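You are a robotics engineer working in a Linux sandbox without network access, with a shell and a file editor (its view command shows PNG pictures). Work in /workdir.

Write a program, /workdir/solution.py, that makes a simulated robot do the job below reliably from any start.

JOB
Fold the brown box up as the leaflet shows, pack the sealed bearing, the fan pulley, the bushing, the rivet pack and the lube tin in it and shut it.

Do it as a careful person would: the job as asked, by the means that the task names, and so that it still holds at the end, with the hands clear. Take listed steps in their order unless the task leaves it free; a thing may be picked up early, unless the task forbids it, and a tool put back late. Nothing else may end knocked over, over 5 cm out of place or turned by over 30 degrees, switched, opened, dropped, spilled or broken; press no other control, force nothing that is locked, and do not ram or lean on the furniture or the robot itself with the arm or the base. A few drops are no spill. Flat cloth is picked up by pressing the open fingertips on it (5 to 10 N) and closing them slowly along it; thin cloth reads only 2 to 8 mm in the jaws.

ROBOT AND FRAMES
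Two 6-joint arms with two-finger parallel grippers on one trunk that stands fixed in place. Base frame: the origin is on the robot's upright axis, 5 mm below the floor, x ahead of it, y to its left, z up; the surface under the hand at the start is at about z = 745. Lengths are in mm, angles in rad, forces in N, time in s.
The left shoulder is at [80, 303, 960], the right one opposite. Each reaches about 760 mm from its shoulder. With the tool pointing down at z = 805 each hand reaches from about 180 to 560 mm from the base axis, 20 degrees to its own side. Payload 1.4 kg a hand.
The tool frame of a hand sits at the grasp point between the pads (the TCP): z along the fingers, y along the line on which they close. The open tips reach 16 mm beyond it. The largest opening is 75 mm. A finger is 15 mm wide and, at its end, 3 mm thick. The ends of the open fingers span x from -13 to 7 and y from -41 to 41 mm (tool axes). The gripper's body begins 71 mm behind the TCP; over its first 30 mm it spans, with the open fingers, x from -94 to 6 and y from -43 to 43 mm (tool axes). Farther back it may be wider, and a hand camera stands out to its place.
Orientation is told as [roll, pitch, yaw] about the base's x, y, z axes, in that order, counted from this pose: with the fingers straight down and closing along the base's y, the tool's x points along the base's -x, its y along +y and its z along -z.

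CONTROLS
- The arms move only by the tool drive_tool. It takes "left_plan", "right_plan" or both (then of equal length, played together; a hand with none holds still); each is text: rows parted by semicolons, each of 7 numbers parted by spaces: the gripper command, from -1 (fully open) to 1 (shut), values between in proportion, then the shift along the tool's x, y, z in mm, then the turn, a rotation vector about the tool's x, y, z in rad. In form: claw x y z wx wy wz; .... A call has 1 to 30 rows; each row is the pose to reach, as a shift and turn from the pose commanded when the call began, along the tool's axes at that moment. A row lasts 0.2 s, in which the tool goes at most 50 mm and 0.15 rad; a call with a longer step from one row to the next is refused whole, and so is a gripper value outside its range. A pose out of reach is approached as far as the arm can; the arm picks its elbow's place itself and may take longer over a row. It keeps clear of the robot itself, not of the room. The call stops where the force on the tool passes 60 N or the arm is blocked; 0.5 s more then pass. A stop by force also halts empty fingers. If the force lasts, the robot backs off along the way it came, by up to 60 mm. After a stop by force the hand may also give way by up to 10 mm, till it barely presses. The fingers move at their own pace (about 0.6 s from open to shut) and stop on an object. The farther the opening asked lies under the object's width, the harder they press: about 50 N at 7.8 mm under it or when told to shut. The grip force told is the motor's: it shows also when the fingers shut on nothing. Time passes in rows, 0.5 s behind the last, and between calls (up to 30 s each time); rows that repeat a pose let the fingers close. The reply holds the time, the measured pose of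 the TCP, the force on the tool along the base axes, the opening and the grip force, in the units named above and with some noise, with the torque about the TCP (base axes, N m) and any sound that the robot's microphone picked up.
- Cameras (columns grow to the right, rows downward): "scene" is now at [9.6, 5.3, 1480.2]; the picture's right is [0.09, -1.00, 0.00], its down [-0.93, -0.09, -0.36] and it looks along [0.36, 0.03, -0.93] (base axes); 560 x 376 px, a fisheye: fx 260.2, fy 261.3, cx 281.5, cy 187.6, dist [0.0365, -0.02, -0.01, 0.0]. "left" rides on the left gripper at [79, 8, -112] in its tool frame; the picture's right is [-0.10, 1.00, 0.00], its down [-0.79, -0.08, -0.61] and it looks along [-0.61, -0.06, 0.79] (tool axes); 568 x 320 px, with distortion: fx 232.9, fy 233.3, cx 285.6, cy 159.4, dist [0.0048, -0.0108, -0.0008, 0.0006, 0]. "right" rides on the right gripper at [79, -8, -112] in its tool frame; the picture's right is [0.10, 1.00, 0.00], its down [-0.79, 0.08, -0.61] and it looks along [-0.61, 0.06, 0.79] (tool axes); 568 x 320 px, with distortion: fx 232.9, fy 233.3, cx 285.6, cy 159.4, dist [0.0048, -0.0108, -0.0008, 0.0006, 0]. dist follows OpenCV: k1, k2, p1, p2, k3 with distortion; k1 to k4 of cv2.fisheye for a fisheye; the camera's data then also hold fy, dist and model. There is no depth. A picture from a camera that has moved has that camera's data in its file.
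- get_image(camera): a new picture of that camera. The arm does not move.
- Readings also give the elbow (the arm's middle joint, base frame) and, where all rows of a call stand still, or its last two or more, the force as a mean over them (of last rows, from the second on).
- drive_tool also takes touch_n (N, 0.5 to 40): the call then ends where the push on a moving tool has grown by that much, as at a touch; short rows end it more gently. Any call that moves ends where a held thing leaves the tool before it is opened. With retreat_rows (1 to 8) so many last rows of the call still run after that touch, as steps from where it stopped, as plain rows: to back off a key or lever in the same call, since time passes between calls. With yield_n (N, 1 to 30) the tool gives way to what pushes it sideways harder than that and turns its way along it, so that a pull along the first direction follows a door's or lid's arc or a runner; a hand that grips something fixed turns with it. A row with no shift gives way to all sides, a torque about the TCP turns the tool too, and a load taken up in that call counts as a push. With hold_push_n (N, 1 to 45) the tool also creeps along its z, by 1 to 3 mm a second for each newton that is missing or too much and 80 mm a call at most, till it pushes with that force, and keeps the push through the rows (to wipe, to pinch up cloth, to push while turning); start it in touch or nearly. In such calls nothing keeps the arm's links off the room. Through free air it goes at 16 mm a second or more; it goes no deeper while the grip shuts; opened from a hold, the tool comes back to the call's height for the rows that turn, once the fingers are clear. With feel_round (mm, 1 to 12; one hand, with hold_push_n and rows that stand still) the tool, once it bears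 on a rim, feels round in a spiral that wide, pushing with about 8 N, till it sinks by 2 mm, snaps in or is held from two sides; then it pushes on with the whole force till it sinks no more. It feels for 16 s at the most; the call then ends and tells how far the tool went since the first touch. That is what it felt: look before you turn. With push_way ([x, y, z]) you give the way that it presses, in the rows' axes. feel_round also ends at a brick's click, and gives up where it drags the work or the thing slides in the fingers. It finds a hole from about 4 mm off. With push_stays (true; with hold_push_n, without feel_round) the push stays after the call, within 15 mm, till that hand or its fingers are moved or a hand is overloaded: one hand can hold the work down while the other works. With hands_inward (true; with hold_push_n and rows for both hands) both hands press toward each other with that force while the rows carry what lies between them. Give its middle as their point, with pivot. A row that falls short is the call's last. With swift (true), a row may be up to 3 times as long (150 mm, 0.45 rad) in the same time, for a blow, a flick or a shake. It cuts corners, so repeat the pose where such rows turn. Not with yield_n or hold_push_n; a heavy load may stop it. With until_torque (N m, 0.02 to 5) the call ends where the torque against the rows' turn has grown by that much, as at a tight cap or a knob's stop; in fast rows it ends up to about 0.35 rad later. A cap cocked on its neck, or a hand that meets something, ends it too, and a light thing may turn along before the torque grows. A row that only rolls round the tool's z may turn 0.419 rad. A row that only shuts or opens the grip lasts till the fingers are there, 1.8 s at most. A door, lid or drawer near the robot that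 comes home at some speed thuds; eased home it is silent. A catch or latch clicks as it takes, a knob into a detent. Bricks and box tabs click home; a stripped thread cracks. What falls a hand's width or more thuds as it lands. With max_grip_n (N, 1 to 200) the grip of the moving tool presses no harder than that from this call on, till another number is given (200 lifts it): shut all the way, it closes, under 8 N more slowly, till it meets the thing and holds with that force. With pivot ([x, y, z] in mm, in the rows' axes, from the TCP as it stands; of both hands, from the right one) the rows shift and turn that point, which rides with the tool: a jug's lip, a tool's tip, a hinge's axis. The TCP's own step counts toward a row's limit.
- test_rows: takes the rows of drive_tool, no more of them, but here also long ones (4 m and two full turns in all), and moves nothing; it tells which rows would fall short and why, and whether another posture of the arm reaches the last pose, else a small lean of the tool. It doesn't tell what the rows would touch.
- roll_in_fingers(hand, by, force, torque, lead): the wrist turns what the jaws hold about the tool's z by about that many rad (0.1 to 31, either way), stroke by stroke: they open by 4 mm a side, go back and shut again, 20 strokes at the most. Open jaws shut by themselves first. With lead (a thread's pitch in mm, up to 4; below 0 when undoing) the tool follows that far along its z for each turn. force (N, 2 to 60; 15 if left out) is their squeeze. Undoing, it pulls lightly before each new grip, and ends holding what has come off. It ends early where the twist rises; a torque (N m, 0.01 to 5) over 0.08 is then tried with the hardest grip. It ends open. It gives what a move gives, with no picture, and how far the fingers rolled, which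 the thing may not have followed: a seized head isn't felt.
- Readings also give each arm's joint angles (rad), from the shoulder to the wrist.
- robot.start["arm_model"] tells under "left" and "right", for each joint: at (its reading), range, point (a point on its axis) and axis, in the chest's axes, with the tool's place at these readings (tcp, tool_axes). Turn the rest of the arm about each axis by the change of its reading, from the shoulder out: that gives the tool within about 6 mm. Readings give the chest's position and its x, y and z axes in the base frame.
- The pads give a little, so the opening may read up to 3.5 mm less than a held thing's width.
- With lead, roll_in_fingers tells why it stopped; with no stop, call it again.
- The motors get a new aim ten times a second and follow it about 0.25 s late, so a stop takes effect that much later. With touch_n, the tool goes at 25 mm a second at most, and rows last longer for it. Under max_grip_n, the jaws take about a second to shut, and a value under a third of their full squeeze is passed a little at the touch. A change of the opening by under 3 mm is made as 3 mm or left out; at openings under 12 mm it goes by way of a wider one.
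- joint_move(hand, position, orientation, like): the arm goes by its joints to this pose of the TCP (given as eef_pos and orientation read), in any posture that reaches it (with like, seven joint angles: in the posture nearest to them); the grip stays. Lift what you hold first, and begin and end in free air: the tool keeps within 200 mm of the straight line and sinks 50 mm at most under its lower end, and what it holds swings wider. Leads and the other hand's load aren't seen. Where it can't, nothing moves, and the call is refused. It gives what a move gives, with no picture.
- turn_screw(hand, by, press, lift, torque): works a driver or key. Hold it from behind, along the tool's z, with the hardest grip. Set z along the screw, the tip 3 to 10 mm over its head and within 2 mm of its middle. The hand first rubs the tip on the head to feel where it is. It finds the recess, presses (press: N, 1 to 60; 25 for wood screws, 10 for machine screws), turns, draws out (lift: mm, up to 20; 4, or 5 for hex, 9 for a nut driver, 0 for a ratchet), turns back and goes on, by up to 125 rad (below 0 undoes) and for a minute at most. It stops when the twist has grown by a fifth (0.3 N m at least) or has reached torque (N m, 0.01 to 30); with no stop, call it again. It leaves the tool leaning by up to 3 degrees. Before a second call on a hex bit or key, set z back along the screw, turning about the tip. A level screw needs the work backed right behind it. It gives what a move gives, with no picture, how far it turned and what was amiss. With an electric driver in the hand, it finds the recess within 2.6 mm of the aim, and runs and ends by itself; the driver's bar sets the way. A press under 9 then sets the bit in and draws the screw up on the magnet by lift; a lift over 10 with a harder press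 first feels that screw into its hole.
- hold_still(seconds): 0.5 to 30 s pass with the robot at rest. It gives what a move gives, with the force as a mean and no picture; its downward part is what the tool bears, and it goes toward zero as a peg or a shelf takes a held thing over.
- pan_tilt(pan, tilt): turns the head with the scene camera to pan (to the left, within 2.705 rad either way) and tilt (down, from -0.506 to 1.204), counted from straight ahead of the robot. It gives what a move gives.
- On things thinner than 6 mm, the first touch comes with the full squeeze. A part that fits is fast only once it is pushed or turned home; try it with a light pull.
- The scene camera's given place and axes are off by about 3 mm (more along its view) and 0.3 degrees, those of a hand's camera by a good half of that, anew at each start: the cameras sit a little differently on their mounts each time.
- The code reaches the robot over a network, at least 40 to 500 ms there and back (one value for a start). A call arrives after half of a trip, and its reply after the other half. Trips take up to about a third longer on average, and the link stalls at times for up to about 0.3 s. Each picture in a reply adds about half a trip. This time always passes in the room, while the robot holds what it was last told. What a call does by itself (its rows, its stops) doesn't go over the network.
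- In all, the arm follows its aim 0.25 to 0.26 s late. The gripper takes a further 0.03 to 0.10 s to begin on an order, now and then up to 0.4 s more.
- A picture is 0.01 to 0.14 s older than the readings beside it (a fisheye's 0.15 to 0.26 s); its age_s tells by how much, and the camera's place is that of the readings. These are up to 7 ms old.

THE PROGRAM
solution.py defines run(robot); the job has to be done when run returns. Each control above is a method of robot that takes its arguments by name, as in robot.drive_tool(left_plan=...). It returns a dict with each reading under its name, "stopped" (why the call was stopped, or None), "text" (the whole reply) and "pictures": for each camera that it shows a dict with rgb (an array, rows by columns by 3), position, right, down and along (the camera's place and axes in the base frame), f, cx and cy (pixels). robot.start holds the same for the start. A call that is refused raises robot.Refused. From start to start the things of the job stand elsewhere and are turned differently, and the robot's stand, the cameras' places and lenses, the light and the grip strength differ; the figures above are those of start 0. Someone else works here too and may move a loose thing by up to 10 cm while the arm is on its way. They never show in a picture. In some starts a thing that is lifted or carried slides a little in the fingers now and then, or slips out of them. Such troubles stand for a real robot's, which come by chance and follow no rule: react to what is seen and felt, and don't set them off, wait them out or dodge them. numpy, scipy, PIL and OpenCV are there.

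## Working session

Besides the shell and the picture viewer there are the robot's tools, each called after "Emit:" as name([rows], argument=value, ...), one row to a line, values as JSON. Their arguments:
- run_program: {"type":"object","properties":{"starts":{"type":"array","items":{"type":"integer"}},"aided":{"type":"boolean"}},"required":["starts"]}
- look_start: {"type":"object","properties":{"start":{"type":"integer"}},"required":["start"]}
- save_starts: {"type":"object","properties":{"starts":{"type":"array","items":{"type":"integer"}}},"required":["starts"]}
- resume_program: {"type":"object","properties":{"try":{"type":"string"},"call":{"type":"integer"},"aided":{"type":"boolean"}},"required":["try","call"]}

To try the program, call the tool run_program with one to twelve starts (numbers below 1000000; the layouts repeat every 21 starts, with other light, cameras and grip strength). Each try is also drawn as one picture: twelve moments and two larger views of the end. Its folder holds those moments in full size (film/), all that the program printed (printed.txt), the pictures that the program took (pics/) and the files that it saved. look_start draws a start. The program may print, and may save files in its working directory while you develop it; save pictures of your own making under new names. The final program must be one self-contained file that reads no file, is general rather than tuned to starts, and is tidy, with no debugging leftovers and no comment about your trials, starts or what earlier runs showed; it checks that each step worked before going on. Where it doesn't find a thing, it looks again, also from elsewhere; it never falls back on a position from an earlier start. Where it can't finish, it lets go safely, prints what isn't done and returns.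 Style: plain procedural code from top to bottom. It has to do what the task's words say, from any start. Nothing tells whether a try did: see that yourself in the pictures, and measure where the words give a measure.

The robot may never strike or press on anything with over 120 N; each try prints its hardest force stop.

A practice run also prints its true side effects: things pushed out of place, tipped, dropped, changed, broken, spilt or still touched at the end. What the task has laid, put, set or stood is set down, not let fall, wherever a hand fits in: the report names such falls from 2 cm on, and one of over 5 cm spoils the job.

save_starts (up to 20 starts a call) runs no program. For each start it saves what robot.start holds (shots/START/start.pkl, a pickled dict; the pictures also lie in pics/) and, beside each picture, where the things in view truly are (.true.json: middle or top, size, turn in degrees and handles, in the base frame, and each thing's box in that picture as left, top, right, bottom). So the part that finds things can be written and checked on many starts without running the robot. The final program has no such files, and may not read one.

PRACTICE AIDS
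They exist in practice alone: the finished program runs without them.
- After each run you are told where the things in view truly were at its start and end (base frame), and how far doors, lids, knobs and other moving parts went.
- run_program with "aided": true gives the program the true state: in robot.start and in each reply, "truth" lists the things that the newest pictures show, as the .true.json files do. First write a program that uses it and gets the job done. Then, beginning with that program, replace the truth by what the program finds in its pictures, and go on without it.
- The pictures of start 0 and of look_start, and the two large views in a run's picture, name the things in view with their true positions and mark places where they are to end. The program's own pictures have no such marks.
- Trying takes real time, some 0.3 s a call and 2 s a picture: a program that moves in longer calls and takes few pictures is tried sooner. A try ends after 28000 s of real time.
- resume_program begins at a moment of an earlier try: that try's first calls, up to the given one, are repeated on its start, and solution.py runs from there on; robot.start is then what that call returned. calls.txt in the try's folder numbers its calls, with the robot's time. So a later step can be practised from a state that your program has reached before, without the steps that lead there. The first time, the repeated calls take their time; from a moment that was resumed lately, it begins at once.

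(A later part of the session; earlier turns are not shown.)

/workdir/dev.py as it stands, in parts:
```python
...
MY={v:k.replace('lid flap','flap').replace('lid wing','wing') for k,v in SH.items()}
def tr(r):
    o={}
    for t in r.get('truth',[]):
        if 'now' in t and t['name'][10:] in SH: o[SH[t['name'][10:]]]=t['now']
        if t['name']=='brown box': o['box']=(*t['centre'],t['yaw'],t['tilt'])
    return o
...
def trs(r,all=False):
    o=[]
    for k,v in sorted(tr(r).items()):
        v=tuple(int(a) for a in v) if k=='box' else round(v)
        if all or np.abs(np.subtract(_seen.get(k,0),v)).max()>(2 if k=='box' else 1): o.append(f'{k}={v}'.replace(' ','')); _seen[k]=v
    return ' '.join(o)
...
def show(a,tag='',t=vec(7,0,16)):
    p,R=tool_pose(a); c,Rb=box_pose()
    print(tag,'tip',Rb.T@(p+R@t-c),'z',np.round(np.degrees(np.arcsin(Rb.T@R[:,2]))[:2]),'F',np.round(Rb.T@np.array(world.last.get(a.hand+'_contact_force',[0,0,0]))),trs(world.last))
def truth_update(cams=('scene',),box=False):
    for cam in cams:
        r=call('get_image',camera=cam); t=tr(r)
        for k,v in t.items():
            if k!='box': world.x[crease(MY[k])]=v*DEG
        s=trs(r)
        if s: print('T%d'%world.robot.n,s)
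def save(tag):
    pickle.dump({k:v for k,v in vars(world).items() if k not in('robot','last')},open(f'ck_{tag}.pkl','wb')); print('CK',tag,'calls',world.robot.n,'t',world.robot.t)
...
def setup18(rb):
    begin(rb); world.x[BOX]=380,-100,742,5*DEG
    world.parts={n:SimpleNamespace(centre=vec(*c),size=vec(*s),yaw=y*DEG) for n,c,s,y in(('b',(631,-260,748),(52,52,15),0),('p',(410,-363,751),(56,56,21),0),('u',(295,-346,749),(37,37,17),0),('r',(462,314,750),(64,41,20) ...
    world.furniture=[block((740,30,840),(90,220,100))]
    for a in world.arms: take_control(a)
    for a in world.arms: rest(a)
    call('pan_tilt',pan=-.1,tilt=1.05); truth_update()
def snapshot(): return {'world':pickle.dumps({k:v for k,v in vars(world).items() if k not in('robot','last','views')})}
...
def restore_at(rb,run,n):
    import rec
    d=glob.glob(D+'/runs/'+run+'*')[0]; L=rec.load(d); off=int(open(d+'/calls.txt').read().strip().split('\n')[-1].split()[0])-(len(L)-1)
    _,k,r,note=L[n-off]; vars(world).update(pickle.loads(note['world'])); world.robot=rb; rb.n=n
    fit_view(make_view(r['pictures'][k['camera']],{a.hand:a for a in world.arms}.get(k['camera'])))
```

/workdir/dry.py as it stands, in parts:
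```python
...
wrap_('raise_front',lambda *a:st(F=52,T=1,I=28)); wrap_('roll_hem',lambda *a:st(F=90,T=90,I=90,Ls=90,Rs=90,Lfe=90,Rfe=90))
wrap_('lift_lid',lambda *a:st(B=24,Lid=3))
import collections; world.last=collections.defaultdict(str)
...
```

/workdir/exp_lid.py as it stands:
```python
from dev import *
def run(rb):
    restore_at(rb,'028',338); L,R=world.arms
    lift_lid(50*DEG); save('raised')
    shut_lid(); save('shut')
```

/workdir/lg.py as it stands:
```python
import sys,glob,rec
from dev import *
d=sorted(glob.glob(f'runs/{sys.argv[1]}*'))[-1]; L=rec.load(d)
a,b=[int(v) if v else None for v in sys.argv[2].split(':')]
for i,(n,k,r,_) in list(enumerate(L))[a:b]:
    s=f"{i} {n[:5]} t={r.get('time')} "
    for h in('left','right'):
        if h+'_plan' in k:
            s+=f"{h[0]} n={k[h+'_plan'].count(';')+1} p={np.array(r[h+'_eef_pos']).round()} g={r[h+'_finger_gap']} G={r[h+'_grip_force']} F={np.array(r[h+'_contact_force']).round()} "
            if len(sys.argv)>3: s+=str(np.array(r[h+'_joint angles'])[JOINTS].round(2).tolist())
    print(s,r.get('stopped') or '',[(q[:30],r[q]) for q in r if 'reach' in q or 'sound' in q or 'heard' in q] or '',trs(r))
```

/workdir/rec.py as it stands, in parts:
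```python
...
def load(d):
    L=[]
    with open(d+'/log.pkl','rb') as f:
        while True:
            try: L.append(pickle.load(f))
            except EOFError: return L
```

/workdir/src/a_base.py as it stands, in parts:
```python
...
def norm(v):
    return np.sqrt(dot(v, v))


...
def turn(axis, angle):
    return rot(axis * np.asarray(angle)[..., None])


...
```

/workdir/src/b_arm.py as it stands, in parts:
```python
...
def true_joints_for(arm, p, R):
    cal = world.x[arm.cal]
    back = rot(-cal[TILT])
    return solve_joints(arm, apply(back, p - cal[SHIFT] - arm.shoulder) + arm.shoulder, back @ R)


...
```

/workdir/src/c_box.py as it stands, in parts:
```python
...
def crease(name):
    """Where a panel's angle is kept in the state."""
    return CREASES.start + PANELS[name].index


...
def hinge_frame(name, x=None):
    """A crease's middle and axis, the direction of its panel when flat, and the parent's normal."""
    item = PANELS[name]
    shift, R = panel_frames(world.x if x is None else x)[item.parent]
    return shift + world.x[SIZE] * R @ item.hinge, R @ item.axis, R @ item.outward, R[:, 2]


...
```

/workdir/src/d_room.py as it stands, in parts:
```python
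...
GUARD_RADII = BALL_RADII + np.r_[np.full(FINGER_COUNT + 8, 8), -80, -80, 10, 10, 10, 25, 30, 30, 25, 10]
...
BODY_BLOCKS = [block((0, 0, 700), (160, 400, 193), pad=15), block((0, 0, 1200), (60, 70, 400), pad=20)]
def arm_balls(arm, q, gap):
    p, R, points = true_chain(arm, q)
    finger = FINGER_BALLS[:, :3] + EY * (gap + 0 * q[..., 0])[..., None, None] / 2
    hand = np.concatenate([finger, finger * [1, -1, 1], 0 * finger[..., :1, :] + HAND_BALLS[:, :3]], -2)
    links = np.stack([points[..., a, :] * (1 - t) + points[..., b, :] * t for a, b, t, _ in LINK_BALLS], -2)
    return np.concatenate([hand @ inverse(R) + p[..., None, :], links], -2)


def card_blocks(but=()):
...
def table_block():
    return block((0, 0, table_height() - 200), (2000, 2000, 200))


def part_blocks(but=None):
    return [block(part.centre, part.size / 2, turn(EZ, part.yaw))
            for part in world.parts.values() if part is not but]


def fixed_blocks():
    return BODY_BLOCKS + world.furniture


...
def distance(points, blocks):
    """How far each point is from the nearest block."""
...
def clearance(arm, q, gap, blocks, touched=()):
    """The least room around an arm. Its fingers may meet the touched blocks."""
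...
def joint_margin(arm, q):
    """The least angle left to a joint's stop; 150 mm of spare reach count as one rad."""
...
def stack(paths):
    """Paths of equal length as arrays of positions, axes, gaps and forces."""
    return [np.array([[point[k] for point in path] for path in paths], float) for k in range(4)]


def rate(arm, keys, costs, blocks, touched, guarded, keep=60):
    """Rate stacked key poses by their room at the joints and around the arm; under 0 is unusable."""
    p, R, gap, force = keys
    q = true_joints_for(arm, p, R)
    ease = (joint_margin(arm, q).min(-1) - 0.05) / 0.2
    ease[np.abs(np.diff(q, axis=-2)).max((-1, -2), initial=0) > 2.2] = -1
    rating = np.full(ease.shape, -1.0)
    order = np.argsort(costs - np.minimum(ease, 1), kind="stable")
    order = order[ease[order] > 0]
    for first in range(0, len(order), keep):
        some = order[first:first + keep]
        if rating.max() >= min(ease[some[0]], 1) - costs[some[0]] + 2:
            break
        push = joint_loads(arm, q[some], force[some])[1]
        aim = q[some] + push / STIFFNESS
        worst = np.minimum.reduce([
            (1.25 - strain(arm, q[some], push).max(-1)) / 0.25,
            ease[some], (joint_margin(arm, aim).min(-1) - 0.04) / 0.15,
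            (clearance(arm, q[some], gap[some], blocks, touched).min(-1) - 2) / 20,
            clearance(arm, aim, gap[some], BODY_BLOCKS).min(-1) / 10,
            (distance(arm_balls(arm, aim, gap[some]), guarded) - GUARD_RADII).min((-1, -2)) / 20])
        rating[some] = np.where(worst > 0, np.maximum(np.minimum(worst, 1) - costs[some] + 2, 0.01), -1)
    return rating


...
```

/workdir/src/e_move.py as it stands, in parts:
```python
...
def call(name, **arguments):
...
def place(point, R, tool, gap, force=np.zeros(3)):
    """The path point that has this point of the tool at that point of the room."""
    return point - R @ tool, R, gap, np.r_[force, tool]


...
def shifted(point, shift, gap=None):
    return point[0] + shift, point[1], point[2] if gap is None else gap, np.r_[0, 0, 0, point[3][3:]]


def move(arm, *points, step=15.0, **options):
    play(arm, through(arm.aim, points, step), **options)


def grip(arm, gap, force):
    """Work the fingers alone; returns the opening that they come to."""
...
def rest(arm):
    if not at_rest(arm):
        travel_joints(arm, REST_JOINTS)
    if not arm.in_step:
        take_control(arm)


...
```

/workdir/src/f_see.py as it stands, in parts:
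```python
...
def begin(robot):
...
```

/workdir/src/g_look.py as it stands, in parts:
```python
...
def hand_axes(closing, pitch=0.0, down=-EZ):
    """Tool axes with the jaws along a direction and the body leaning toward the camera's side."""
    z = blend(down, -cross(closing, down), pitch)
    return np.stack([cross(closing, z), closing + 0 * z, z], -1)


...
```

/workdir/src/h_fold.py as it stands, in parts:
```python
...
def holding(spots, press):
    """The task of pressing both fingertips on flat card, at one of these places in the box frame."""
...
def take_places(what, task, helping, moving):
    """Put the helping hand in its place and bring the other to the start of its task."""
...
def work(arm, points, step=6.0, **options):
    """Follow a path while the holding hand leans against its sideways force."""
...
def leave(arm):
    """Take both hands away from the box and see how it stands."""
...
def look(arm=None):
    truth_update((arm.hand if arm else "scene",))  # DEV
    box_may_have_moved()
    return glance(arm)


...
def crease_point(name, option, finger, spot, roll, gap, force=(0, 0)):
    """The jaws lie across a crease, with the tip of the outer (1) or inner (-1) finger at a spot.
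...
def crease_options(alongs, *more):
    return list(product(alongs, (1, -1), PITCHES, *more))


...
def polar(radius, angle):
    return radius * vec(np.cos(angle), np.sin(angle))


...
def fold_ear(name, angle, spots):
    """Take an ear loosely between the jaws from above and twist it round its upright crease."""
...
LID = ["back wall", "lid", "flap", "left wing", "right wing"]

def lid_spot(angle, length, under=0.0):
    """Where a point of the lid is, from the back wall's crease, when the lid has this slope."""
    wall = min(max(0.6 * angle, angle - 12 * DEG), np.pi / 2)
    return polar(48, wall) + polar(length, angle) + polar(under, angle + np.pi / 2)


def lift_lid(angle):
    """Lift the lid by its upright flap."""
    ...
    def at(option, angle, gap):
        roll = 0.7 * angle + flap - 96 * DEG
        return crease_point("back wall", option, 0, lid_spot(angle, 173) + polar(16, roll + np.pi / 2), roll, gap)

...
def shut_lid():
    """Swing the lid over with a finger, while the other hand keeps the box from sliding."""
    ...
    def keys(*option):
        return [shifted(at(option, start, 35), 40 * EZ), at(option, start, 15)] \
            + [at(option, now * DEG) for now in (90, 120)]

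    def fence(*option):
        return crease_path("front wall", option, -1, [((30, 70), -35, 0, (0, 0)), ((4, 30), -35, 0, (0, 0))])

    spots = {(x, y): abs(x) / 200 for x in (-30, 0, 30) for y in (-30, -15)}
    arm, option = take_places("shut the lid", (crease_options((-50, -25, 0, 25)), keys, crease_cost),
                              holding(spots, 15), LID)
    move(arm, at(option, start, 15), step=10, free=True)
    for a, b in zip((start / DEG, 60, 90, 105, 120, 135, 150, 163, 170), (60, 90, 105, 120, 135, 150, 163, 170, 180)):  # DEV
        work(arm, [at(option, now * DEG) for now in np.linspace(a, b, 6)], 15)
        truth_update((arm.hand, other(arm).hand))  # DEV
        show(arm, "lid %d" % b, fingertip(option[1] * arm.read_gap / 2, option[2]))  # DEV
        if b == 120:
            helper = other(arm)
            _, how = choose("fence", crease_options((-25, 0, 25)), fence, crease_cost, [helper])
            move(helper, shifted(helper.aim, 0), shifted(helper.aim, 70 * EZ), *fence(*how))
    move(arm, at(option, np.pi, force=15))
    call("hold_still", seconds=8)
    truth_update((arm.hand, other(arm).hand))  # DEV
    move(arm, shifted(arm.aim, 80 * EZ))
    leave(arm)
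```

```bash
cd /workdir && cat > t9.py <<'E'
from dev import *
class F: start=pickle.load(open('shots/18/start.pkl','rb'))
begin(F); world.x[:60]=0
D_=pickle.load(open('runs/029_start18/guard.pkl','rb'))
def dm(k,q,qo):
    a=arm_balls(world.arms[k],q,75.);b=arm_balls(world.arms[1-k],qo,75.)
    return (norm(a[...,:,None,:]-b[...,None,:,:])-BALL_RADII[:,None]-BALL_RADII).min()
for k,h in enumerate(('left','right')):
    H=[];Fr=[]
    for i,(qs,gaps,r) in enumerate(D_):
        line=[l for l in r.split('\n') if l.startswith(h)]
        m=line and re.search(r"\(row (\d+): the arm would meet the other",line[0])
        q=qs[k][int(m[1])-2] if m else qs[k]
        (H if m else Fr).append([dm(k,q,o) for o in(qs[1-k][-1],D_[i-1][0][1-k][-1],qs[1-k][int(m[1])-2] if m else qs[1-k],world.arms[1-k].q)])
    print(h,len(H));print(np.percentile(H,[0,10,50,90,100],axis=0).T);print(np.percentile(Fr,[0,10,50,90,100],axis=0).T)
print([r for _,_,r in D_ if 'other' not in r][:2])
E
python t9.py
```

```text
left 93
[[-34.6 -24.2 -11.2  11.4  31.7]
 [-68.  -51.6 -15.7  51.2 129.9]
 [-33.7 -16.8   2.3  44.3  59.8]
 [ 36.3  93.4 153.6 205.1 273.9]]
[[-47.1 -29.6 -26.1 -10.3  38.3]
 [-81.9 -53.4 -19.1  61.  150.8]
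 [-45.4 -28.6 -25.8  -8.9  38.3]
 [ 22.2  88.8 163.  237.2 301.6]]
right 68
[[-39.6 -23.7 -12.3   5.7  16.6]
 [-73.4 -55.7 -15.4  37.2 139. ]
 [-35.3 -19.5  -0.7  32.6  65.2]
 [-52.2 -38.2  -9.6  36.  104.4]]
[[-45.5 -30.4 -26.1  -9.8  38.1]
 [-83.4 -54.6 -18.7  57.3 215.7]
 [-46.9 -28.7 -25.8  -9.   38.3]
 [-66.8 -38.5   5.7  71.  157.4]]
['every row is in reach', 'every row is in reach']
```

```bash
cd /workdir && cat > t9.py <<'E'
from dev import *
class F: start=pickle.load(open('shots/18/start.pkl','rb'))
begin(F); world.x[:60]=0
D_=pickle.load(open('runs/029_start18/guard.pkl','rb'))
hit=[];free=[]
for qs,gaps,r in D_:
    rows=[(int(m[1]),m[2]) for m in re.finditer(r"\(row (\d+): ([^;]*)",r)]
    if not rows: free.append((np.array(qs)[:,6:],gaps)); continue
    n,why=min(rows)
    if 'other arm' in why and n>6: hit.append((np.array(qs)[:,n-1],gaps))
def pts(Q,G):
    o=[]
    for k,a in enumerate(world.arms): o.append(arm_balls(a,Q[:,k],G[:,k] if Q.ndim==3 else G[:,k,None]).astype('f4'))
    d=norm(o[0][...,:,None,:]-o[1][...,None,:,:])-BALL_RADII[:,None]-BALL_RADII; return np.minimum(d,np.swapaxes(d,-1,-2))
gr={'tip':[0,1,2,3,4,5,9,10,11,12,13,14],'car':[6,7,8,15,16,17],'body':range(18,24),'mot':[24],'cam':[25,26,27],'hand':[28],'wri':[29,30],'fore':[31,32,33]}
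def red(d): return np.stack([np.stack([d[:,list(a)][:,:,list(b)].min((1,2)) for b in gr.values()],-1) for a in gr.values()],-2)
H=red(pts(np.array([h[0] for h in hit]),np.array([h[1] for h in hit])))
Fr=red(pts(np.array([h[0] for h in free]),np.array([h[1] for h in free])).min(1))
lim=Fr.min(0); print(list(gr)); print(lim.round()); print(np.percentile((H-lim).min((1,2)),[0,25,50,75,95,100]))
print(np.percentile(Fr,2,axis=0).round())
E
python t9.py
```

```text
['tip', 'car', 'body', 'mot', 'cam', 'hand', 'wri', 'fore']
[[-16. -19. -27. -29. -29. -25. -15.  38.]
 [-19. -23. -29. -29. -28. -29. -27. -14.]
 [-27. -29. -29. -29. -28. -30. -28. -28.]
 [-29. -29. -29. -18. -29. -28. -25. -22.]
 [-29. -28. -28. -29. -29. -28. -28. -29.]
 [-25. -29. -30. -28. -28. -28. -28. -26.]
 [-15. -27. -28. -25. -28. -28. -29. -29.]
 [ 38. -14. -28. -22. -29. -26. -29.  -4.]]
[ -0.8  13.7  29.5  49.3  81.6 110.1]
[[-12. -15. -22. -16. -21.  -8.   6.  52.]
 [-15. -20. -26. -27. -23. -26. -18.   9.]
 [-22. -26. -27. -27. -27. -27. -26.   8.]
 [-16. -27. -27.  -8. -26. -15. -15.  18.]
 [-21. -23. -27. -26. -26. -25. -26.   8.]
 [ -8. -26. -27. -15. -25. -20. -25.   1.]
 [  6. -18. -26. -15. -26. -25. -27. -26.]
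 [ 52.   9.   8.  18.   8.   1. -26.  21.]]
```

```bash
cd /workdir && cp exp_lid.py exp.py && python - <<'E'
s=open('src/d_room.py').read()
s=s.replace('''            clearance(arm, aim, gap[some], BODY_BLOCKS).min(-1) / 10,
            (distance(arm_balls(arm, aim, gap[some]), guarded) - GUARD_RADII).min((-1, -2)) / 20])
        rating[some] = np.where(worst > 0, np.maximum(np.minimum(worst, 1) - costs[some] + 2, 0.01), -1)''','''            clearance(arm, aim, gap[some], BODY_BLOCKS).min(-1) / 10])
        apart = (distance(arm_balls(arm, aim, gap[some]), guarded) - GUARD_RADII).min((-1, -2))
        merit = np.minimum(worst, 1) + np.minimum(apart / 40 - 1, 0) - costs[some]
        rating[some] = np.where(worst > 0, np.maximum(merit + 2, 0.01), -1)''')
open('src/d_room.py','w').write(s)
E
timeout 100 python dry.py 2>&1 | grep -v "^  "
```

```text
pair lift the lid left [0.0, 1.0, 0.52] [0.0, 0.0, 3.14, 0.61] 0.81
CK raised 12 34
Traceback (most recent call last):
dev.Failed: the arms have no room to shut the lid
```

```bash
cd /workdir && cat >> dev.py <<'E'
def why(task,arms=None,blocks=(),touched=None):
    keys=stack([task[1](*o) for o in task[0]]); p,R,gap,force=keys
    touched=(card_blocks() if touched is None else touched)+[table_block()]
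    for a in arms or world.arms:
        q=true_joints_for(a,p,R); m=joint_margin(a,q); c=clearance(a,q,gap,fixed_blocks()+list(blocks),touched)
        k=np.argmax(np.minimum(m.min(1)/.2,c.min(1)/20)); print(a.hand,np.round(task[0][k],2).tolist(),'jm',m[k].round(2).tolist(),'cl',c[k].round())
E
cat > t9.py <<'E'
import dev
o=dev.choose_pair
def cp(what,task,helping,moving):
    dev.why(task,None,dev.part_blocks(),dev.card_blocks(moving)); dev.why(helping); return o(what,task,helping,moving)
dev.choose_pair=cp
import dry
E
python t9.py 2>&1 | grep -v "^  "
```

```text
left [0.0, 1.0, 0.7] jm [0.56, 0.49, 0.5] cl [62. 43. 84.]
right [-25.0, 1.0, 0.7] jm [-0.0, 0.05, 0.93] cl [33. 37. 63.]
left [-30.0, 30.0, 0.52, 0.26] jm [0.41, 0.5, 0.5] cl [91. 48. 48.]
right [30.0, -30.0, 3.14, 0.26] jm [0.73, 0.83, 0.83] cl [116.  55.  55.]
pair lift the lid left [0.0, 1.0, 0.52] [0.0, 0.0, 3.14, 0.61] 0.81
CK raised 12 34
left [0.0, 1.0, 0.52] jm [0.67, 0.59, 0.89, 0.6] cl [ 82.  73. 109.  87.]
right [-50.0, 1.0, 0.7] jm [-1.19, -0.94, 0.38, 0.7] cl [-77. -72.  52.  69.]
left [-30.0, -15.0, 1.57, 0.61] jm [0.51, 0.59, 0.59] cl [43. 37. 37.]
right [30.0, -30.0, 3.14, 0.26] jm [0.73, 0.83, 0.83] cl [116.  55.  55.]
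Traceback (most recent call last):
dev.Failed: the arms have no room to shut the lid
```

```bash
cd /workdir && sed -i 's/for now in (90, 120)\]/for now in (80, 100)]/; s/(start \/ DEG, 60, 90, 105, 120, 135, 150, 163, 170), (60, 90, 105, 120, 135,/(start \/ DEG, 60, 90, 100, 112, 135, 150, 163, 170), (60, 90, 100, 112, 135,/; s/if b == 120/if b == 112/' src/h_fold.py; timeout 100 python dry.py 2>&1 | grep -v "^  "
```

```text
pair lift the lid left [0.0, 1.0, 0.52] [0.0, 0.0, 3.14, 0.61] 0.81
CK raised 12 34
pair shut the lid left [0.0, 1.0, 0.52] [0.0, -30.0, 3.14, 0.61] -0.77
choose fence right [0.0, -1.0, 0.17] 0.99
CK shut 31 85
```

Emit:
resume_program(try="028_start18", call=338, aided=true)

```text
start 18: the program ran to its end; ended at 846 s after 63 calls; force stops 0; side effects: none; picture: runs/030_start18/film.png
truly, at the start (base frame, mm): brown box middle [380.0, -100.0, 742.0], turned 5.0 degrees; sealed bearing middle [631.0, -260.0, 748.0], turned 115.0 degrees; brown box inside top [380.0, -98.0, 743.0], turned 5.0 degrees; fan pulley middle [410.0, -363.0, 751.0], turned 34.0 degrees; bushing middle [295.0, -346.0, 749.0], turned -121.0 degrees; rivet pack middle [462.0, 314.0, 750.0], turned -128.0 degrees; lube tin middle [443.0, 445.0, 750.0], turned -180.0 degrees; brown box wall top middle [393.0, -243.0, 742.0], turned to -0.0 degrees (shut 90.0, open 0.0); brown box inner wall middle [395.0, -270.0, 742.0], turned to 0.0 degrees (shut 90.0, open 0.0); brown box lid middle [361.0, 125.0, 742.0], turned to 0.0 degrees (shut 90.0, open 0.0); brown box front wall middle [390.0, -216.0, 742.0], turned to -0.0 degrees (shut 90.0, open 0.0); brown box back wall middle [371.0, 15.0, 742.0], turned to -0.0 degrees (shut 90.0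, open 0.0); brown box left lid wing middle [246.0, 119.0, 742.0], turned to 0.0 degrees (shut 90.0, open 0.0); brown box left front ear middle [265.0, -228.0, 742.0], turned to -0.0 degrees (shut 90.0, open 0.0); brown box left back ear middle [246.0, 4.0, 742.0], turned to 0.0 degrees (shut 90.0, open 0.0); brown box lid flap middle [352.0, 231.0, 742.0], turned to 0.0 degrees (shut 90.0, open 0.0)
truly, at the end (base frame, mm): brown box middle [421.0, -52.0, 742.0], turned 0.0 degrees; sealed bearing middle [631.0, -260.0, 748.0], turned 115.0 degrees; brown box inside top [421.0, -50.0, 743.0], turned 0.0 degrees; fan pulley middle [410.0, -363.0, 751.0], turned 34.0 degrees; bushing middle [295.0, -346.0, 749.0], turned -121.0 degrees; rivet pack middle [462.0, 314.0, 750.0], turned -128.0 degrees; lube tin middle [443.0, 445.0, 750.0], turned -180.0 degrees; brown box left lid wing middle [325.0, 169.0, 784.0], turned to 93.5 degrees (shut 90.0, open 0.0); brown box lid flap middle [421.0, 251.0, 807.0], turned to 84.0 degrees (shut 90.0, open 0.0); brown box lid middle [421.0, 171.0, 765.0], turned to 15.4 degrees (shut 90.0, open 0.0); brown box wall top middle [421.0, -141.0, 790.0], turned to 84.7 degrees (shut 90.0, open 0.0); brown box front wall middle [421.0, -144.0, 766.0], turned to 89.4 degrees (shut 90.0, open 0.0); brown box inner wall middle [421.0, -137.0, 767.0], turned to 94.4 degrees (shut 90.0, open 0.0); brown box left side middle [319.0, -52.0, 766.0], turned to 88.9 degrees (shut 90.0, open 0.0); brown box left back ear middle [345.0, 43.0, 766.0], turned to 74.8 degrees (shut 90.0, open 0.0); brown box right lid wing middle [517.0, 169.0, 784.0], turned to 94.9 degrees (shut 90.0, open 0.0)
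truly, parts that move: brown box wall top turns from 90 (shut) to 0 (open) degrees: -0 at the start, -0 to 84.7 on the way, 84.7 at the end; brown box inner wall turns from 90 (shut) to 0 (open) degrees: 0 at the start, 0 to 94.4 on the way, 94.4 at the end; brown box lid turns from 90 (shut) to 0 (open) degrees: 0 at the start, 0 to 41.9 on the way, 15.4 at the end; brown box front wall turns from 90 (shut) to 0 (open) degrees: -0 at the start, -0 to 89.4 on the way, 89.4 at the end; brown box back wall turns from 90 (shut) to 0 (open) degrees: -0 at the start, -0.1 to 13.7 on the way, -0.1 at the end; brown box left lid wing turns from 90 (shut) to 0 (open) degrees: 0 at the start, 0 to 158 on the way, 93.5 at the end; brown box left front ear turns from 90 (shut) to 0 (open) degrees: -0 at the start, -0 to -0 on the way, -0 at the end; brown box left back ear turns from 90 (shut) to 0 (open) degrees: 0 at the start, 0 to 74.8 on the way, 74.8 at the end
pair lift the lid left [0.0, 1.0, 0.52] [0.0, 0.0, 3.14, 0.61] 0.81
T342 F=89 Fl=101 I=94 Lbe=74 Ls=90 Rs=90 T=85 box=(422,-79,742,0,0)
T348 B=14 Fl=73 Lid=42 Lw=94
T356 Fl=84 Lid=15 Rw=95
glance None 0.0 [0. 0. 0. 0.]
CK raised calls 357 t 777.3
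pair shut the lid left [0.0, 1.0, 0.52] [0.0, -30.0, 3.14, 0.61] -0.78
T361 B=0 box=(426,-78,742,1,0)
T365 Rbe=75
lid 60 tip [ -0.3 187.4 170.5] z [ 30. -31.] F [0. 0. 0.] 
lid 90 tip [ -4.   93.2 197.5] z [ 29. -24.] F [0. 0. 0.] 
lid 100 tip [ -4.9  60.6 192.5] z [ 29. -23.] F [0. 0. 0.] 
lid 112 tip [ -5.6  29.5 184. ] z [ 29. -23.] F [0. 0. 0.] 
choose fence right [0.0, -1.0, 0.17] 0.99
T378 box=(428,-74,742,1,0)
lid 135 tip [ -2.6 -28.4 152.1] z [ 30. -24.] F [0. 0. 0.] 
lid 150 tip [ -5.5 -45.5 118.6] z [ 29. -23.] F [0. 0. 0.] 
lid 163 tip [ -3.8 -57.3  86.4] z [ 29. -23.] F [0. 0. 0.] 
lid 170 tip [ -4.6 -61.2  68.7] z [ 29. -23.] F [0. 0. 0.] 
lid 180 tip [ -7.2 -60.3  40.7] z [ 29. -22.] F [0. 0. 0.] 
T394 box=(429,-67,742,1,0)
T400 box=(421,-52,742,0,0)
glance None 0.0 [0. 0. 0. 0.]
CK shut calls 401 t 845.2
```

```bash
cd /workdir
sed -i 's/roll = 0.7 \* angle + flap - 96 \* DEG/roll = angle + flap - 98 * DEG/' src/h_fold.py
cat > exp.py <<'E'
from dev import *
def run(rb):
    restore_at(rb,'028',338); L,R=world.arms
    for n in ('left back ear','right back ear'): fold_ear(n,160*DEG,{(x,y):0 for x in(-30,0,30) for y in(-30,0,200,240)})
    save('ears')
    lift_lid(42*DEG); save('raised')
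    shut_lid(); save('shut')
E
timeout 100 python dry.py 2>&1 | grep -v "^  "
```

```text
pair fold the left back ear right [-1.0, 0.0, -2.62] [0.0, 240.0, 0.0, 0.61] 0.13
pair fold the right back ear right [1.0, 0.24, -1.05] [0.0, 240.0, 0.0, 0.61] 0.41
CK ears 18 65
pair lift the lid left [0.0, 1.0, 0.52] [0.0, 0.0, 3.14, 0.61] 0.81
CK raised 30 98
pair shut the lid left [0.0, 1.0, 0.52] [0.0, -30.0, 3.14, 0.61] -0.77
choose fence right [0.0, -1.0, 0.17] 0.99
CK shut 49 150
```

Emit:
resume_program(try="028_start18", call=338, aided=true)

```text
start 18: the program ran to its end; ended at 934 s after 95 calls; force stops 1, the hardest at 64 N; side effects: none; picture: runs/031_start18/film.png
truly, at the start (base frame, mm): brown box middle [380.0, -100.0, 742.0], turned 5.0 degrees; sealed bearing middle [631.0, -260.0, 748.0], turned 115.0 degrees; brown box inside top [380.0, -98.0, 743.0], turned 5.0 degrees; fan pulley middle [410.0, -363.0, 751.0], turned 34.0 degrees; bushing middle [295.0, -346.0, 749.0], turned -121.0 degrees; rivet pack middle [462.0, 314.0, 750.0], turned -128.0 degrees; lube tin middle [443.0, 445.0, 750.0], turned -180.0 degrees; brown box wall top middle [393.0, -243.0, 742.0], turned to -0.0 degrees (shut 90.0, open 0.0); brown box inner wall middle [395.0, -270.0, 742.0], turned to 0.0 degrees (shut 90.0, open 0.0); brown box lid middle [361.0, 125.0, 742.0], turned to 0.0 degrees (shut 90.0, open 0.0); brown box front wall middle [390.0, -216.0, 742.0], turned to -0.0 degrees (shut 90.0, open 0.0); brown box back wall middle [371.0, 15.0, 742.0], turned to -0.0 degrees (shut 90.0, open 0.0); brown box left lid wing middle [246.0, 119.0, 742.0], turned to 0.0 degrees (shut 90.0, open 0.0); brown box left front ear middle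 [265.0, -228.0, 742.0], turned to -0.0 degrees (shut 90.0, open 0.0); brown box left back ear middle [246.0, 4.0, 742.0], turned to 0.0 degrees (shut 90.0, open 0.0); brown box lid flap middle [352.0, 231.0, 742.0], turned to 0.0 degrees (shut 90.0, open 0.0)
truly, at the end (base frame, mm): brown box middle [481.0, -177.0, 742.0], turned 32.0 degrees; sealed bearing middle [634.0, -262.0, 748.0], turned 109.0 degrees; brown box inside top [480.0, -175.0, 743.0], turned 32.0 degrees; fan pulley middle [410.0, -363.0, 751.0], turned 34.0 degrees; bushing middle [295.0, -346.0, 749.0], turned -121.0 degrees; rivet pack middle [462.0, 314.0, 750.0], turned -128.0 degrees; lube tin middle [443.0, 445.0, 750.0], turned -180.0 degrees; brown box left side middle [394.0, -230.0, 766.0], turned to 88.9 degrees (shut 90.0, open 0.0); brown box lid flap middle [327.0, 74.0, 828.0], turned to 95.5 degrees (shut 90.0, open 0.0); brown box left back ear middle [370.0, -140.0, 766.0], turned to 88.7 degrees (shut 90.0, open 0.0); brown box left lid wing middle [285.0, -42.0, 801.0], turned to 91.0 degrees (shut 90.0, open 0.0); brown box wall top middle [527.0, -252.0, 790.0], turned to 84.6 degrees (shut 90.0, open 0.0); brown box inner wall middle [525.0, -249.0, 767.0], turned to 94.5 degrees (shut 90.0, open 0.0); brown box front wall middle [529.0, -255.0, 766.0], turned to 89.4 degrees (shut 90.0, open 0.0); brown box back wall middle [421.0, -79.0, 748.0], turned to 15.7 degrees (shut 90.0, open 0.0); brown box right lid wing middle [448.0, 58.0, 801.0], turned to 94.9 degrees (shut 90.0, open 0.0)
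truly, parts that move: brown box wall top turns from 90 (shut) to 0 (open) degrees: -0 at the start, -0 to 84.7 on the way, 84.6 at the end; brown box inner wall turns from 90 (shut) to 0 (open) degrees: 0 at the start, 0 to 94.5 on the way, 94.5 at the end; brown box lid turns from 90 (shut) to 0 (open) degrees: 0 at the start, -2.5 to 21.3 on the way, 0 at the end; brown box front wall turns from 90 (shut) to 0 (open) degrees: -0 at the start, -0 to 89.4 on the way, 89.4 at the end; brown box back wall turns from 90 (shut) to 0 (open) degrees: -0 at the start, -0.3 to 90.5 on the way, 15.7 at the end; brown box left lid wing turns from 90 (shut) to 0 (open) degrees: 0 at the start, 0 to 93.5 on the way, 91 at the end; brown box left front ear turns from 90 (shut) to 0 (open) degrees: -0 at the start, -0 to 89.6 on the way, 89.6 at the end; brown box left back ear turns from 90 (shut) to 0 (open) degrees: 0 at the start, 0 to 150.4 on the way, 88.7 at the end
pair fold the left back ear right [-1.0, 0.0, -2.62] [0.0, 240.0, 0.0, 0.61] 0.13
T342 Fl=101 Lbe=74 Ls=90 Lw=94 Rbe=74 Rw=95 T=85 box=(420,-81,742,0,0)
ear tip [-82.   61.2  26.6] z [1. 2.] F [ 3.  2. -0.] I=94 Lbe=150 box=(425,-79,742,1,0)
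T351 F=89 Lbe=89
pair fold the right back ear right [1.0, 0.24, -1.05] [0.0, 240.0, 0.0, 0.61] 0.41
T356 Rs=90
ear tip [87.7 50.1 21.7] z [12.  6.] F [1. 1. 1.] Rbe=152 box=(428,-78,742,1,0)
CK ears calls 366 t 820.4
pair lift the lid left [0.0, 1.0, 0.52] [0.0, 0.0, 3.14, 0.61] 0.81
T370 Rbe=90 box=(431,-76,742,1,0)
T376 Fl=94 Lid=13
T384 Fl=96 Lid=-2 box=(430,-73,742,1,0)
CK raised calls 385 t 860.8
pair shut the lid left [-50.0, 1.0, 0.52] [30.0, -30.0, 3.14, 0.61] -0.04
T389 box=(433,-72,742,1,0)
glance left 0.0 [0. 0. 0. 0.]
CUT stopped in row 3 (left hand): the force on the tool passed its limit at 64 N (the readings are from after the stop); the commanded pose is now the measured one []
T395 Lid=11 box=(436,-75,742,1,0)
lid 60 tip [-54.7 194.  172.6] z [ 29. -32.] F [0. 0. 0.] 
lid 90 tip [-56.3 102.6 205.6] z [ 29. -25.] F [0. 0. 0.] 
T401 B=90
lid 100 tip [-57.9  69.1 205.9] z [ 29. -25.] F [0. 0. 0.] 
T404 Lid=21
lid 112 tip [-57.5  37.1 197.4] z [ 29. -24.] F [0. 0. 0.] 
choose fence right [0.0, -1.0, 0.17] 0.99
T408 B=37 box=(514,-197,742,32,0)
T409 Lfe=90
lid 135 tip [-62.4 -29.5 173.1] z [ 29. -28.] F [0. 0. 0.] 
T411 Lid=6
lid 150 tip [-62.7 -49.1 142.1] z [ 29. -26.] F [0. 0. 0.] 
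lid 163 tip [-66.6 -59.9 108.9] z [ 29. -26.] F [0. 0. 0.] 
lid 170 tip [-69.  -66.6  90.9] z [ 28. -26.] F [0. 0. 0.] 
T420 B=33 Lw=91 box=(510,-196,742,35,0)
lid 180 tip [-67.1 -67.6  64.5] z [ 29. -25.] F [0. 0. 0.] 
T424 B=13 Lid=0 box=(479,-174,762,32,13)
T432 B=16 box=(481,-177,742,32,0)
glance None 0.0 [0. 0. 0. 0.]
CK shut calls 433 t 933.8
```

```bash
cd /workdir && python - <<'E'
s=open('src/h_fold.py').read()
a=s.index('def lid_spot')
s=s[:a]+'''def lid_angles():
    return vec(world.x[crease("back wall")], world.x[crease("lid")])


def lid_ridge(wall, lid):
    """Where the flap's crease is, counted from the back wall's crease."""
    return polar(48, wall) + polar(173, wall + lid)


TRAY_SPOTS = {(x, y): abs(x) / 200 for x in (-30, 0, 30) for y in (-40, -20, 0, 30)}


def lift_lid():
    """Lift the lid by its upright flap, so that a finger gets under it."""
    flap, top = world.x[crease("flap")], 50 * DEG

    def at(option, slope, gap):
        roll = slope + flap - 98 * DEG
        spot = lid_ridge(0.75 * slope, 0.25 * slope) + polar(16, roll + np.pi / 2)
        return crease_point("back wall", option, 0, spot, roll, gap)

    def keys(*option):
        return [shifted(at(option, 0, 30), 55 * EZ), at(option, 0, 30), at(option, top, 0)]

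    arm, option = take_places("lift the lid", (crease_options((-25, 0, 25)), keys, crease_cost),
                              holding(TRAY_SPOTS, 15), LID)
    move(arm, at(option, 0, 30), step=10, free=True)
    grip(arm, 0, 20)
    work(arm, [at(option, now, 0) for now in np.linspace(0, top, 10)], 15)
    call("hold_still", seconds=7)
    truth_update()  # DEV
    work(arm, [at(option, now, 0) for now in np.linspace(top, 0.35 * top, 6)], 15)
    grip(arm, 40, 20)
    move(arm, shifted(arm.aim, -50 * arm.aim[1][:, 2]))
    leave(arm)


def lid_push(option, angles, away=0.0, press=0.0):
    """The shut fingers lie against the lid's outer face, just short of the flap's crease."""
    along, twist, pitch = option
    hinge, axis, outward, up = hinge_frame("back wall")
    slope = angles.sum()
    lean = np.interp(slope / DEG, (20, 90), (36, 25)) * DEG
    spot = lid_ridge(*angles) - polar(26, max(slope, np.pi / 2 - lean)) + polar(CARD / 2 + away, slope - np.pi / 2)
    R = turn(axis, -lean - 17 * DEG * abs(np.sin(twist))) @ turn(outward, pitch) @ turn(EZ, twist) @ hand_axes(-axis)
    return place(hinge + along * axis + spot[0] * outward + max(spot[1], 14) * up, R,
                 vec(6 * np.cos(twist), 0, 16), 0.0, -press * EZ)


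LID_OPTIONS = list(product((-20, 0, 20), vec(-90, -60, -30, 0, 30, 60, 90) * DEG, vec(-25, -12, 0, 12, 25) * DEG))


def lid_cost(along, _, pitch):
    return abs(along) / 100 + abs(pitch) / 2


def raise_back():
    """Push the lid up from behind till the back wall stands, and keep it there to set the creases."""
    start, end = lid_angles(), vec(90, 25) * DEG

    def keys(*option):
        first = lid_push(option, start, 12)
        return [shifted(first, 45 * hinge_frame("back wall")[2] + 15 * EZ), first,
                lid_push(option, end / 2), lid_push(option, end)]

    arm, option = take_places("raise the back wall", (LID_OPTIONS, keys, lid_cost), holding(TRAY_SPOTS, 15), LID)
    move(arm, keys(*option)[1], step=10, free=True)
    work(arm, [lid_push(option, now) for now in np.r_[np.linspace(start, (end[0], 15 * DEG), 14), [end]]], 14)
    call("hold_still", seconds=9)
    truth_update()  # DEV
    work(arm, [lid_push(option, now) for now in np.linspace(end, 0.4 * end, 8)], 25)
    move(arm, shifted(arm.aim, 60 * hinge_frame("back wall")[2]))
    leave(arm)


def fence():
    """The task of standing both fingertips against the outside of the front wall."""
    hinge, axis, outward, up = hinge_frame("front wall")

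    def keys(flip, pitch, height):
        point = place(hinge + 4 * outward + height * up, hand_axes(flip * axis, flip * pitch),
                      vec(1 - 6 * flip, 0, 16), 75.0)
        return [shifted(point, 35 * outward + 30 * up), point]

    return list(product((1, -1), vec(30, 40, 48, 55) * DEG, (25, 35))), keys, lambda *_: 0


def shut_lid():
    """Swing the lid over with the fingertips, while the other hand keeps the box from sliding."""
    start, middle, end = lid_angles(), vec(90, 45) * DEG, vec(90, 90) * DEG

    def keys(*option):
        first = lid_push(option, start, 20)
        return [shifted(first, 45 * hinge_frame("back wall")[2]), first,
                lid_push(option, middle), lid_push(option, end, press=15)]

    arm, option = take_places("shut the lid", (LID_OPTIONS, keys, lid_cost), fence(), LID)
    move(arm, keys(*option)[1], step=10, free=True)
    for now in np.linspace(start, middle, 4)[1:]:
        move(arm, lid_push(option, now), step=12)
        truth_update()  # DEV
    for now in (60, 70, 76, 80, 85, 90):
        move(arm, lid_push(option, vec(90, now) * DEG), step=6)
        truth_update()  # DEV
        show(arm, "lid %d" % now)  # DEV
    move(arm, lid_push(option, end, press=15))
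    call("hold_still", seconds=8)
    truth_update()  # DEV
    move(arm, shifted(arm.aim, 0), shifted(arm.aim, 80 * EZ))
    leave(arm)
'''
s=s.replace('truth_update((arm.hand if arm else "scene",))','truth_update()')
open('src/h_fold.py','w').write(s)
s=open('dev.py').read()
a=s.index('def truth_update'); b=s.index('def save')
s=s[:a]+'''def truth_update(cams=('scene','left','right'),box=False):
    r={'truth':sum([call('get_image',camera=cam).get('truth',[]) for cam in cams],[])}
    for k,v in tr(r).items():
        if k!='box': world.x[crease(MY[k])]=v*DEG
    s=trs(r)
    if s: print('T%d'%world.robot.n,s)
'''+s[b:]
open('dev.py','w').write(s)
E
cat > exp.py <<'E'
from dev import *
def run(rb):
    restore_at(rb,'031',366); L,R=world.arms
    lift_lid(); raise_back(); save('raised')
    shut_lid(); save('shut')
E
sed -i "s/st(B=24,Lid=3))/st(B=14,Lid=-2)); wrap_('raise_back',lambda *a:st(B=50,Lid=10))/" dry.py; timeout 100 python dry.py 2>&1 | grep -v "^  "
```

```text
pair lift the lid left [0.0, 1.0, 0.7] [0.0, 0.0, 3.14, 0.61] 0.7
pair raise the back wall left [0.0, -1.57, 0.0] [0.0, -40.0, 3.14, 0.61] 0.0
CK raised 22 67
pair shut the lid left [0.0, -1.05, 0.0] [-1.0, 0.7, 25.0] -0.02
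CK shut 40 110
```

Emit:
resume_program(try="031_start18", call=366, aided=true)

```text
start 18: the program ran to its end; ended at 980 s after 106 calls; force stops 0; side effects: none; picture: runs/032_start18/film.png
truly, at the start (base frame, mm): brown box middle [380.0, -100.0, 742.0], turned 5.0 degrees; sealed bearing middle [631.0, -260.0, 748.0], turned 115.0 degrees; brown box inside top [380.0, -98.0, 743.0], turned 5.0 degrees; fan pulley middle [410.0, -363.0, 751.0], turned 34.0 degrees; bushing middle [295.0, -346.0, 749.0], turned -121.0 degrees; rivet pack middle [462.0, 314.0, 750.0], turned -128.0 degrees; lube tin middle [443.0, 445.0, 750.0], turned -180.0 degrees; brown box wall top middle [393.0, -243.0, 742.0], turned to -0.0 degrees (shut 90.0, open 0.0); brown box inner wall middle [395.0, -270.0, 742.0], turned to 0.0 degrees (shut 90.0, open 0.0); brown box lid middle [361.0, 125.0, 742.0], turned to 0.0 degrees (shut 90.0, open 0.0); brown box front wall middle [390.0, -216.0, 742.0], turned to -0.0 degrees (shut 90.0, open 0.0); brown box back wall middle [371.0, 15.0, 742.0], turned to -0.0 degrees (shut 90.0, open 0.0); brown box left lid wing middle [246.0, 119.0, 742.0], turned to 0.0 degrees (shut 90.0, open 0.0); brown box left front ear middle [265.0, -228.0, 742.0], turned to -0.0 degrees (shut 90.0, open 0.0); brown box left back ear middle [246.0, 4.0, 742.0], turned to 0.0 degrees (shut 90.0, open 0.0); brown box lid flap middle [352.0, 231.0, 742.0], turned to 0.0 degrees (shut 90.0, open 0.0)
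truly, at the end (base frame, mm): brown box middle [310.0, -155.0, 750.0], turned -81.0 degrees; sealed bearing middle [631.0, -260.0, 748.0], turned 115.0 degrees; brown box inside top [312.0, -154.0, 751.0], turned -81.0 degrees; fan pulley middle [410.0, -363.0, 751.0], turned 34.0 degrees; bushing middle [295.0, -346.0, 749.0], turned -121.0 degrees; rivet pack middle [462.0, 314.0, 750.0], turned -128.0 degrees; lube tin middle [443.0, 445.0, 750.0], turned -180.0 degrees; brown box wall top middle [227.0, -168.0, 806.0], turned to 84.3 degrees (shut 90.0, open 0.0); brown box right side middle [328.0, -255.0, 774.0], turned to 89.3 degrees (shut 90.0, open 0.0); brown box front wall middle [222.0, -168.0, 782.0], turned to 89.4 degrees (shut 90.0, open 0.0); brown box inner wall middle [229.0, -167.0, 782.0], turned to 94.8 degrees (shut 90.0, open 0.0); brown box right back ear middle [410.0, -215.0, 766.0], turned to 89.9 degrees (shut 90.0, open 0.0); brown box left side middle [297.0, -54.0, 774.0], turned to 90.2 degrees (shut 90.0, open 0.0); brown box back wall middle [421.0, -138.0, 754.0], turned to 36.5 degrees (shut 90.0, open 0.0); brown box left back ear middle [388.0, -67.0, 766.0], turned to 88.5 degrees (shut 90.0, open 0.0); brown box right lid wing middle [535.0, -216.0, 810.0], turned to 94.8 degrees (shut 90.0, open 0.0)
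truly, parts that move: brown box wall top turns from 90 (shut) to 0 (open) degrees: -0 at the start, -0 to 84.7 on the way, 84.3 at the end; brown box inner wall turns from 90 (shut) to 0 (open) degrees: 0 at the start, 0 to 94.8 on the way, 94.8 at the end; brown box lid turns from 90 (shut) to 0 (open) degrees: 0 at the start, -31.7 to 13.5 on the way, -15.2 at the end; brown box front wall turns from 90 (shut) to 0 (open) degrees: -0 at the start, -0 to 90.7 on the way, 89.4 at the end; brown box back wall turns from 90 (shut) to 0 (open) degrees: -0 at the start, -0.3 to 91.4 on the way, 36.5 at the end; brown box left lid wing turns from 90 (shut) to 0 (open) degrees: 0 at the start, 0 to 93.5 on the way, 93.3 at the end; brown box left front ear turns from 90 (shut) to 0 (open) degrees: -0 at the start, -0 to 90.9 on the way, 89.6 at the end; brown box left back ear turns from 90 (shut) to 0 (open) degrees: 0 at the start, 0 to 150.4 on the way, 88.5 at the end
pair lift the lid left [0.0, 1.0, 0.7] [0.0, 0.0, 3.14, 0.61] 0.7
T372 F=89 Fl=101 I=94 Lbe=89 Ls=89 Rbe=90 Rs=90 T=85 box=(432,-76,742,1,0)
T380 B=37 Fl=94 Lid=13 Lw=94 Rw=95
T389 Fl=96 Lid=-1 box=(431,-73,742,1,0)
glance None 0.0 [0. 0. 0. 0.]
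pair raise the back wall left [0.0, -0.52, 0.0] [0.0, -40.0, 3.14, 0.61] 0.15
glance left 0.0 [0. 0. 0. 0.]
T403 B=13
T411 box=(434,-72,742,1,0)
CK raised calls 412 t 910.8
pair shut the lid left [-20.0, -1.57, -0.44] [-1.0, 0.7, 25.0] -0.1
glance left 0.0 [0. 0. 0. 0.]
T424 Lid=8 box=(442,-79,755,2,8)
T428 B=29 Lid=4 box=(447,-80,799,3,39)
T432 B=90 Lfe=90 Lid=1 box=(455,-107,823,2,63)
T436 F=91 Lbe=95 Lid=-6 box=(468,-120,837,-5,75)
lid 60 tip [  2.  -60.3 199.5] z [ 31. -45.] F [0. 0. 0.] 
T440 Lbe=108 Lid=-13 box=(473,-130,833,-3,77)
lid 70 tip [  3.5 -78.7 193.8] z [ 31. -47.] F [0. 0. 0.] 
T444 F=89 Lbe=111 Lid=-20 box=(500,-133,832,-10,82)
lid 76 tip [  6.9 -87.6 189.8] z [ 31. -48.] F [0. 0. 0.] 
T448 box=(503,-133,832,-11,83)
lid 80 tip [ 29.5 -89.3 189.4] z [ 37. -46.] F [0. 0. 0.] 
T452 F=91 Lid=-31 Rbe=111 box=(509,-125,833,-13,91)
lid 85 tip [ 32.3 -93.7 184.7] z [ 37. -47.] F [0. 0. 0.] 
T456 box=(517,-129,833,-15,91)
lid 90 tip [ 37.6 -96.6 185. ] z [ 38. -47.] F [0. 0. 0.] 
CUT stopped in row 4 (left hand): the arm was blocked (hand on something outside); the commanded pose is now the measured one []
T462 B=85 Lbe=90 Lid=-23 Rbe=92
CUT left hand out of reach, approached as far as the arm can ["row 17 (row 17: the arm would meet the robot's body; short by 5.0 mm and 0.017 rad)"]
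T471 B=36 F=89 Fl=82 Lbe=88 Lid=-15 Rbe=90 box=(318,-154,780,-81,24)
glance None 0.0 [0. 0. 0. 0.]
CK shut calls 472 t 978.7
```

```bash
cd /workdir && python lg.py 032 24:37; ls runs/032*/pics/*.png | sed 's/.*\///' | tr '\n' ' ' | cut -c1-500
```

```text
24 get_i t=None    F=89 Fl=96 I=94 Lbe=89 Ls=89 Lw=94 Rw=95 T=85 box=(431,-73,742,1,0)
25 drive t=870.6 r n=18 p=[ 431. -120.  836.] g=59.9 G=0.1 F=[-3. -0.  0.]    B=14 Rbe=90 Rs=90
26 drive t=872.9 r n=7 p=[ 425. -122.  762.] g=59.7 G=0.1 F=[-0. -1. 15.]    
27 drive t=876.0 l n=12 p=[428. 249. 866.] g=0.0 G=39.7 F=[-4. -1.  1.]    
28 get_i t=None    
29 get_i t=None    
30 get_i t=None    
31 get_i t=None    
32 drive t=879.1 l n=5 p=[425. 200. 855.] g=0.0 G=39.2 F=[ 3.  2. -2.]    
33 drive t=885.6 l n=29 p=[431. -42. 941.] g=0.0 G=39.3 F=[-4.  2. -0.] r n=29 p=[ 426. -122.  762.] g=59.7 G=0.1 F=[ 0. -0. 16.]    
34 hold_ t=895.3    
35 get_i t=None    
36 get_i t=None    
428_scene.png 432_scene.png 433_left.png 434_right.png 435_left.png 440_scene.png 441_left.png 442_right.png 449_scene.png 450_left.png 451_right.png 452_scene.png 456_scene.png 457_left.png 458_right.png 459_left.png 463_scene.png 464_left.png 465_right.png 471_scene.png 472_left.png 473_right.png 474_scene.png 478_scene.png 479_left.png 480_right.png 481_left.png 484_scene.png 485_left.png 486_right.png 488_scene.png 489_left.png 490_right.png 492_scene.png 493_left.png 494_right.png 496_scene
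```

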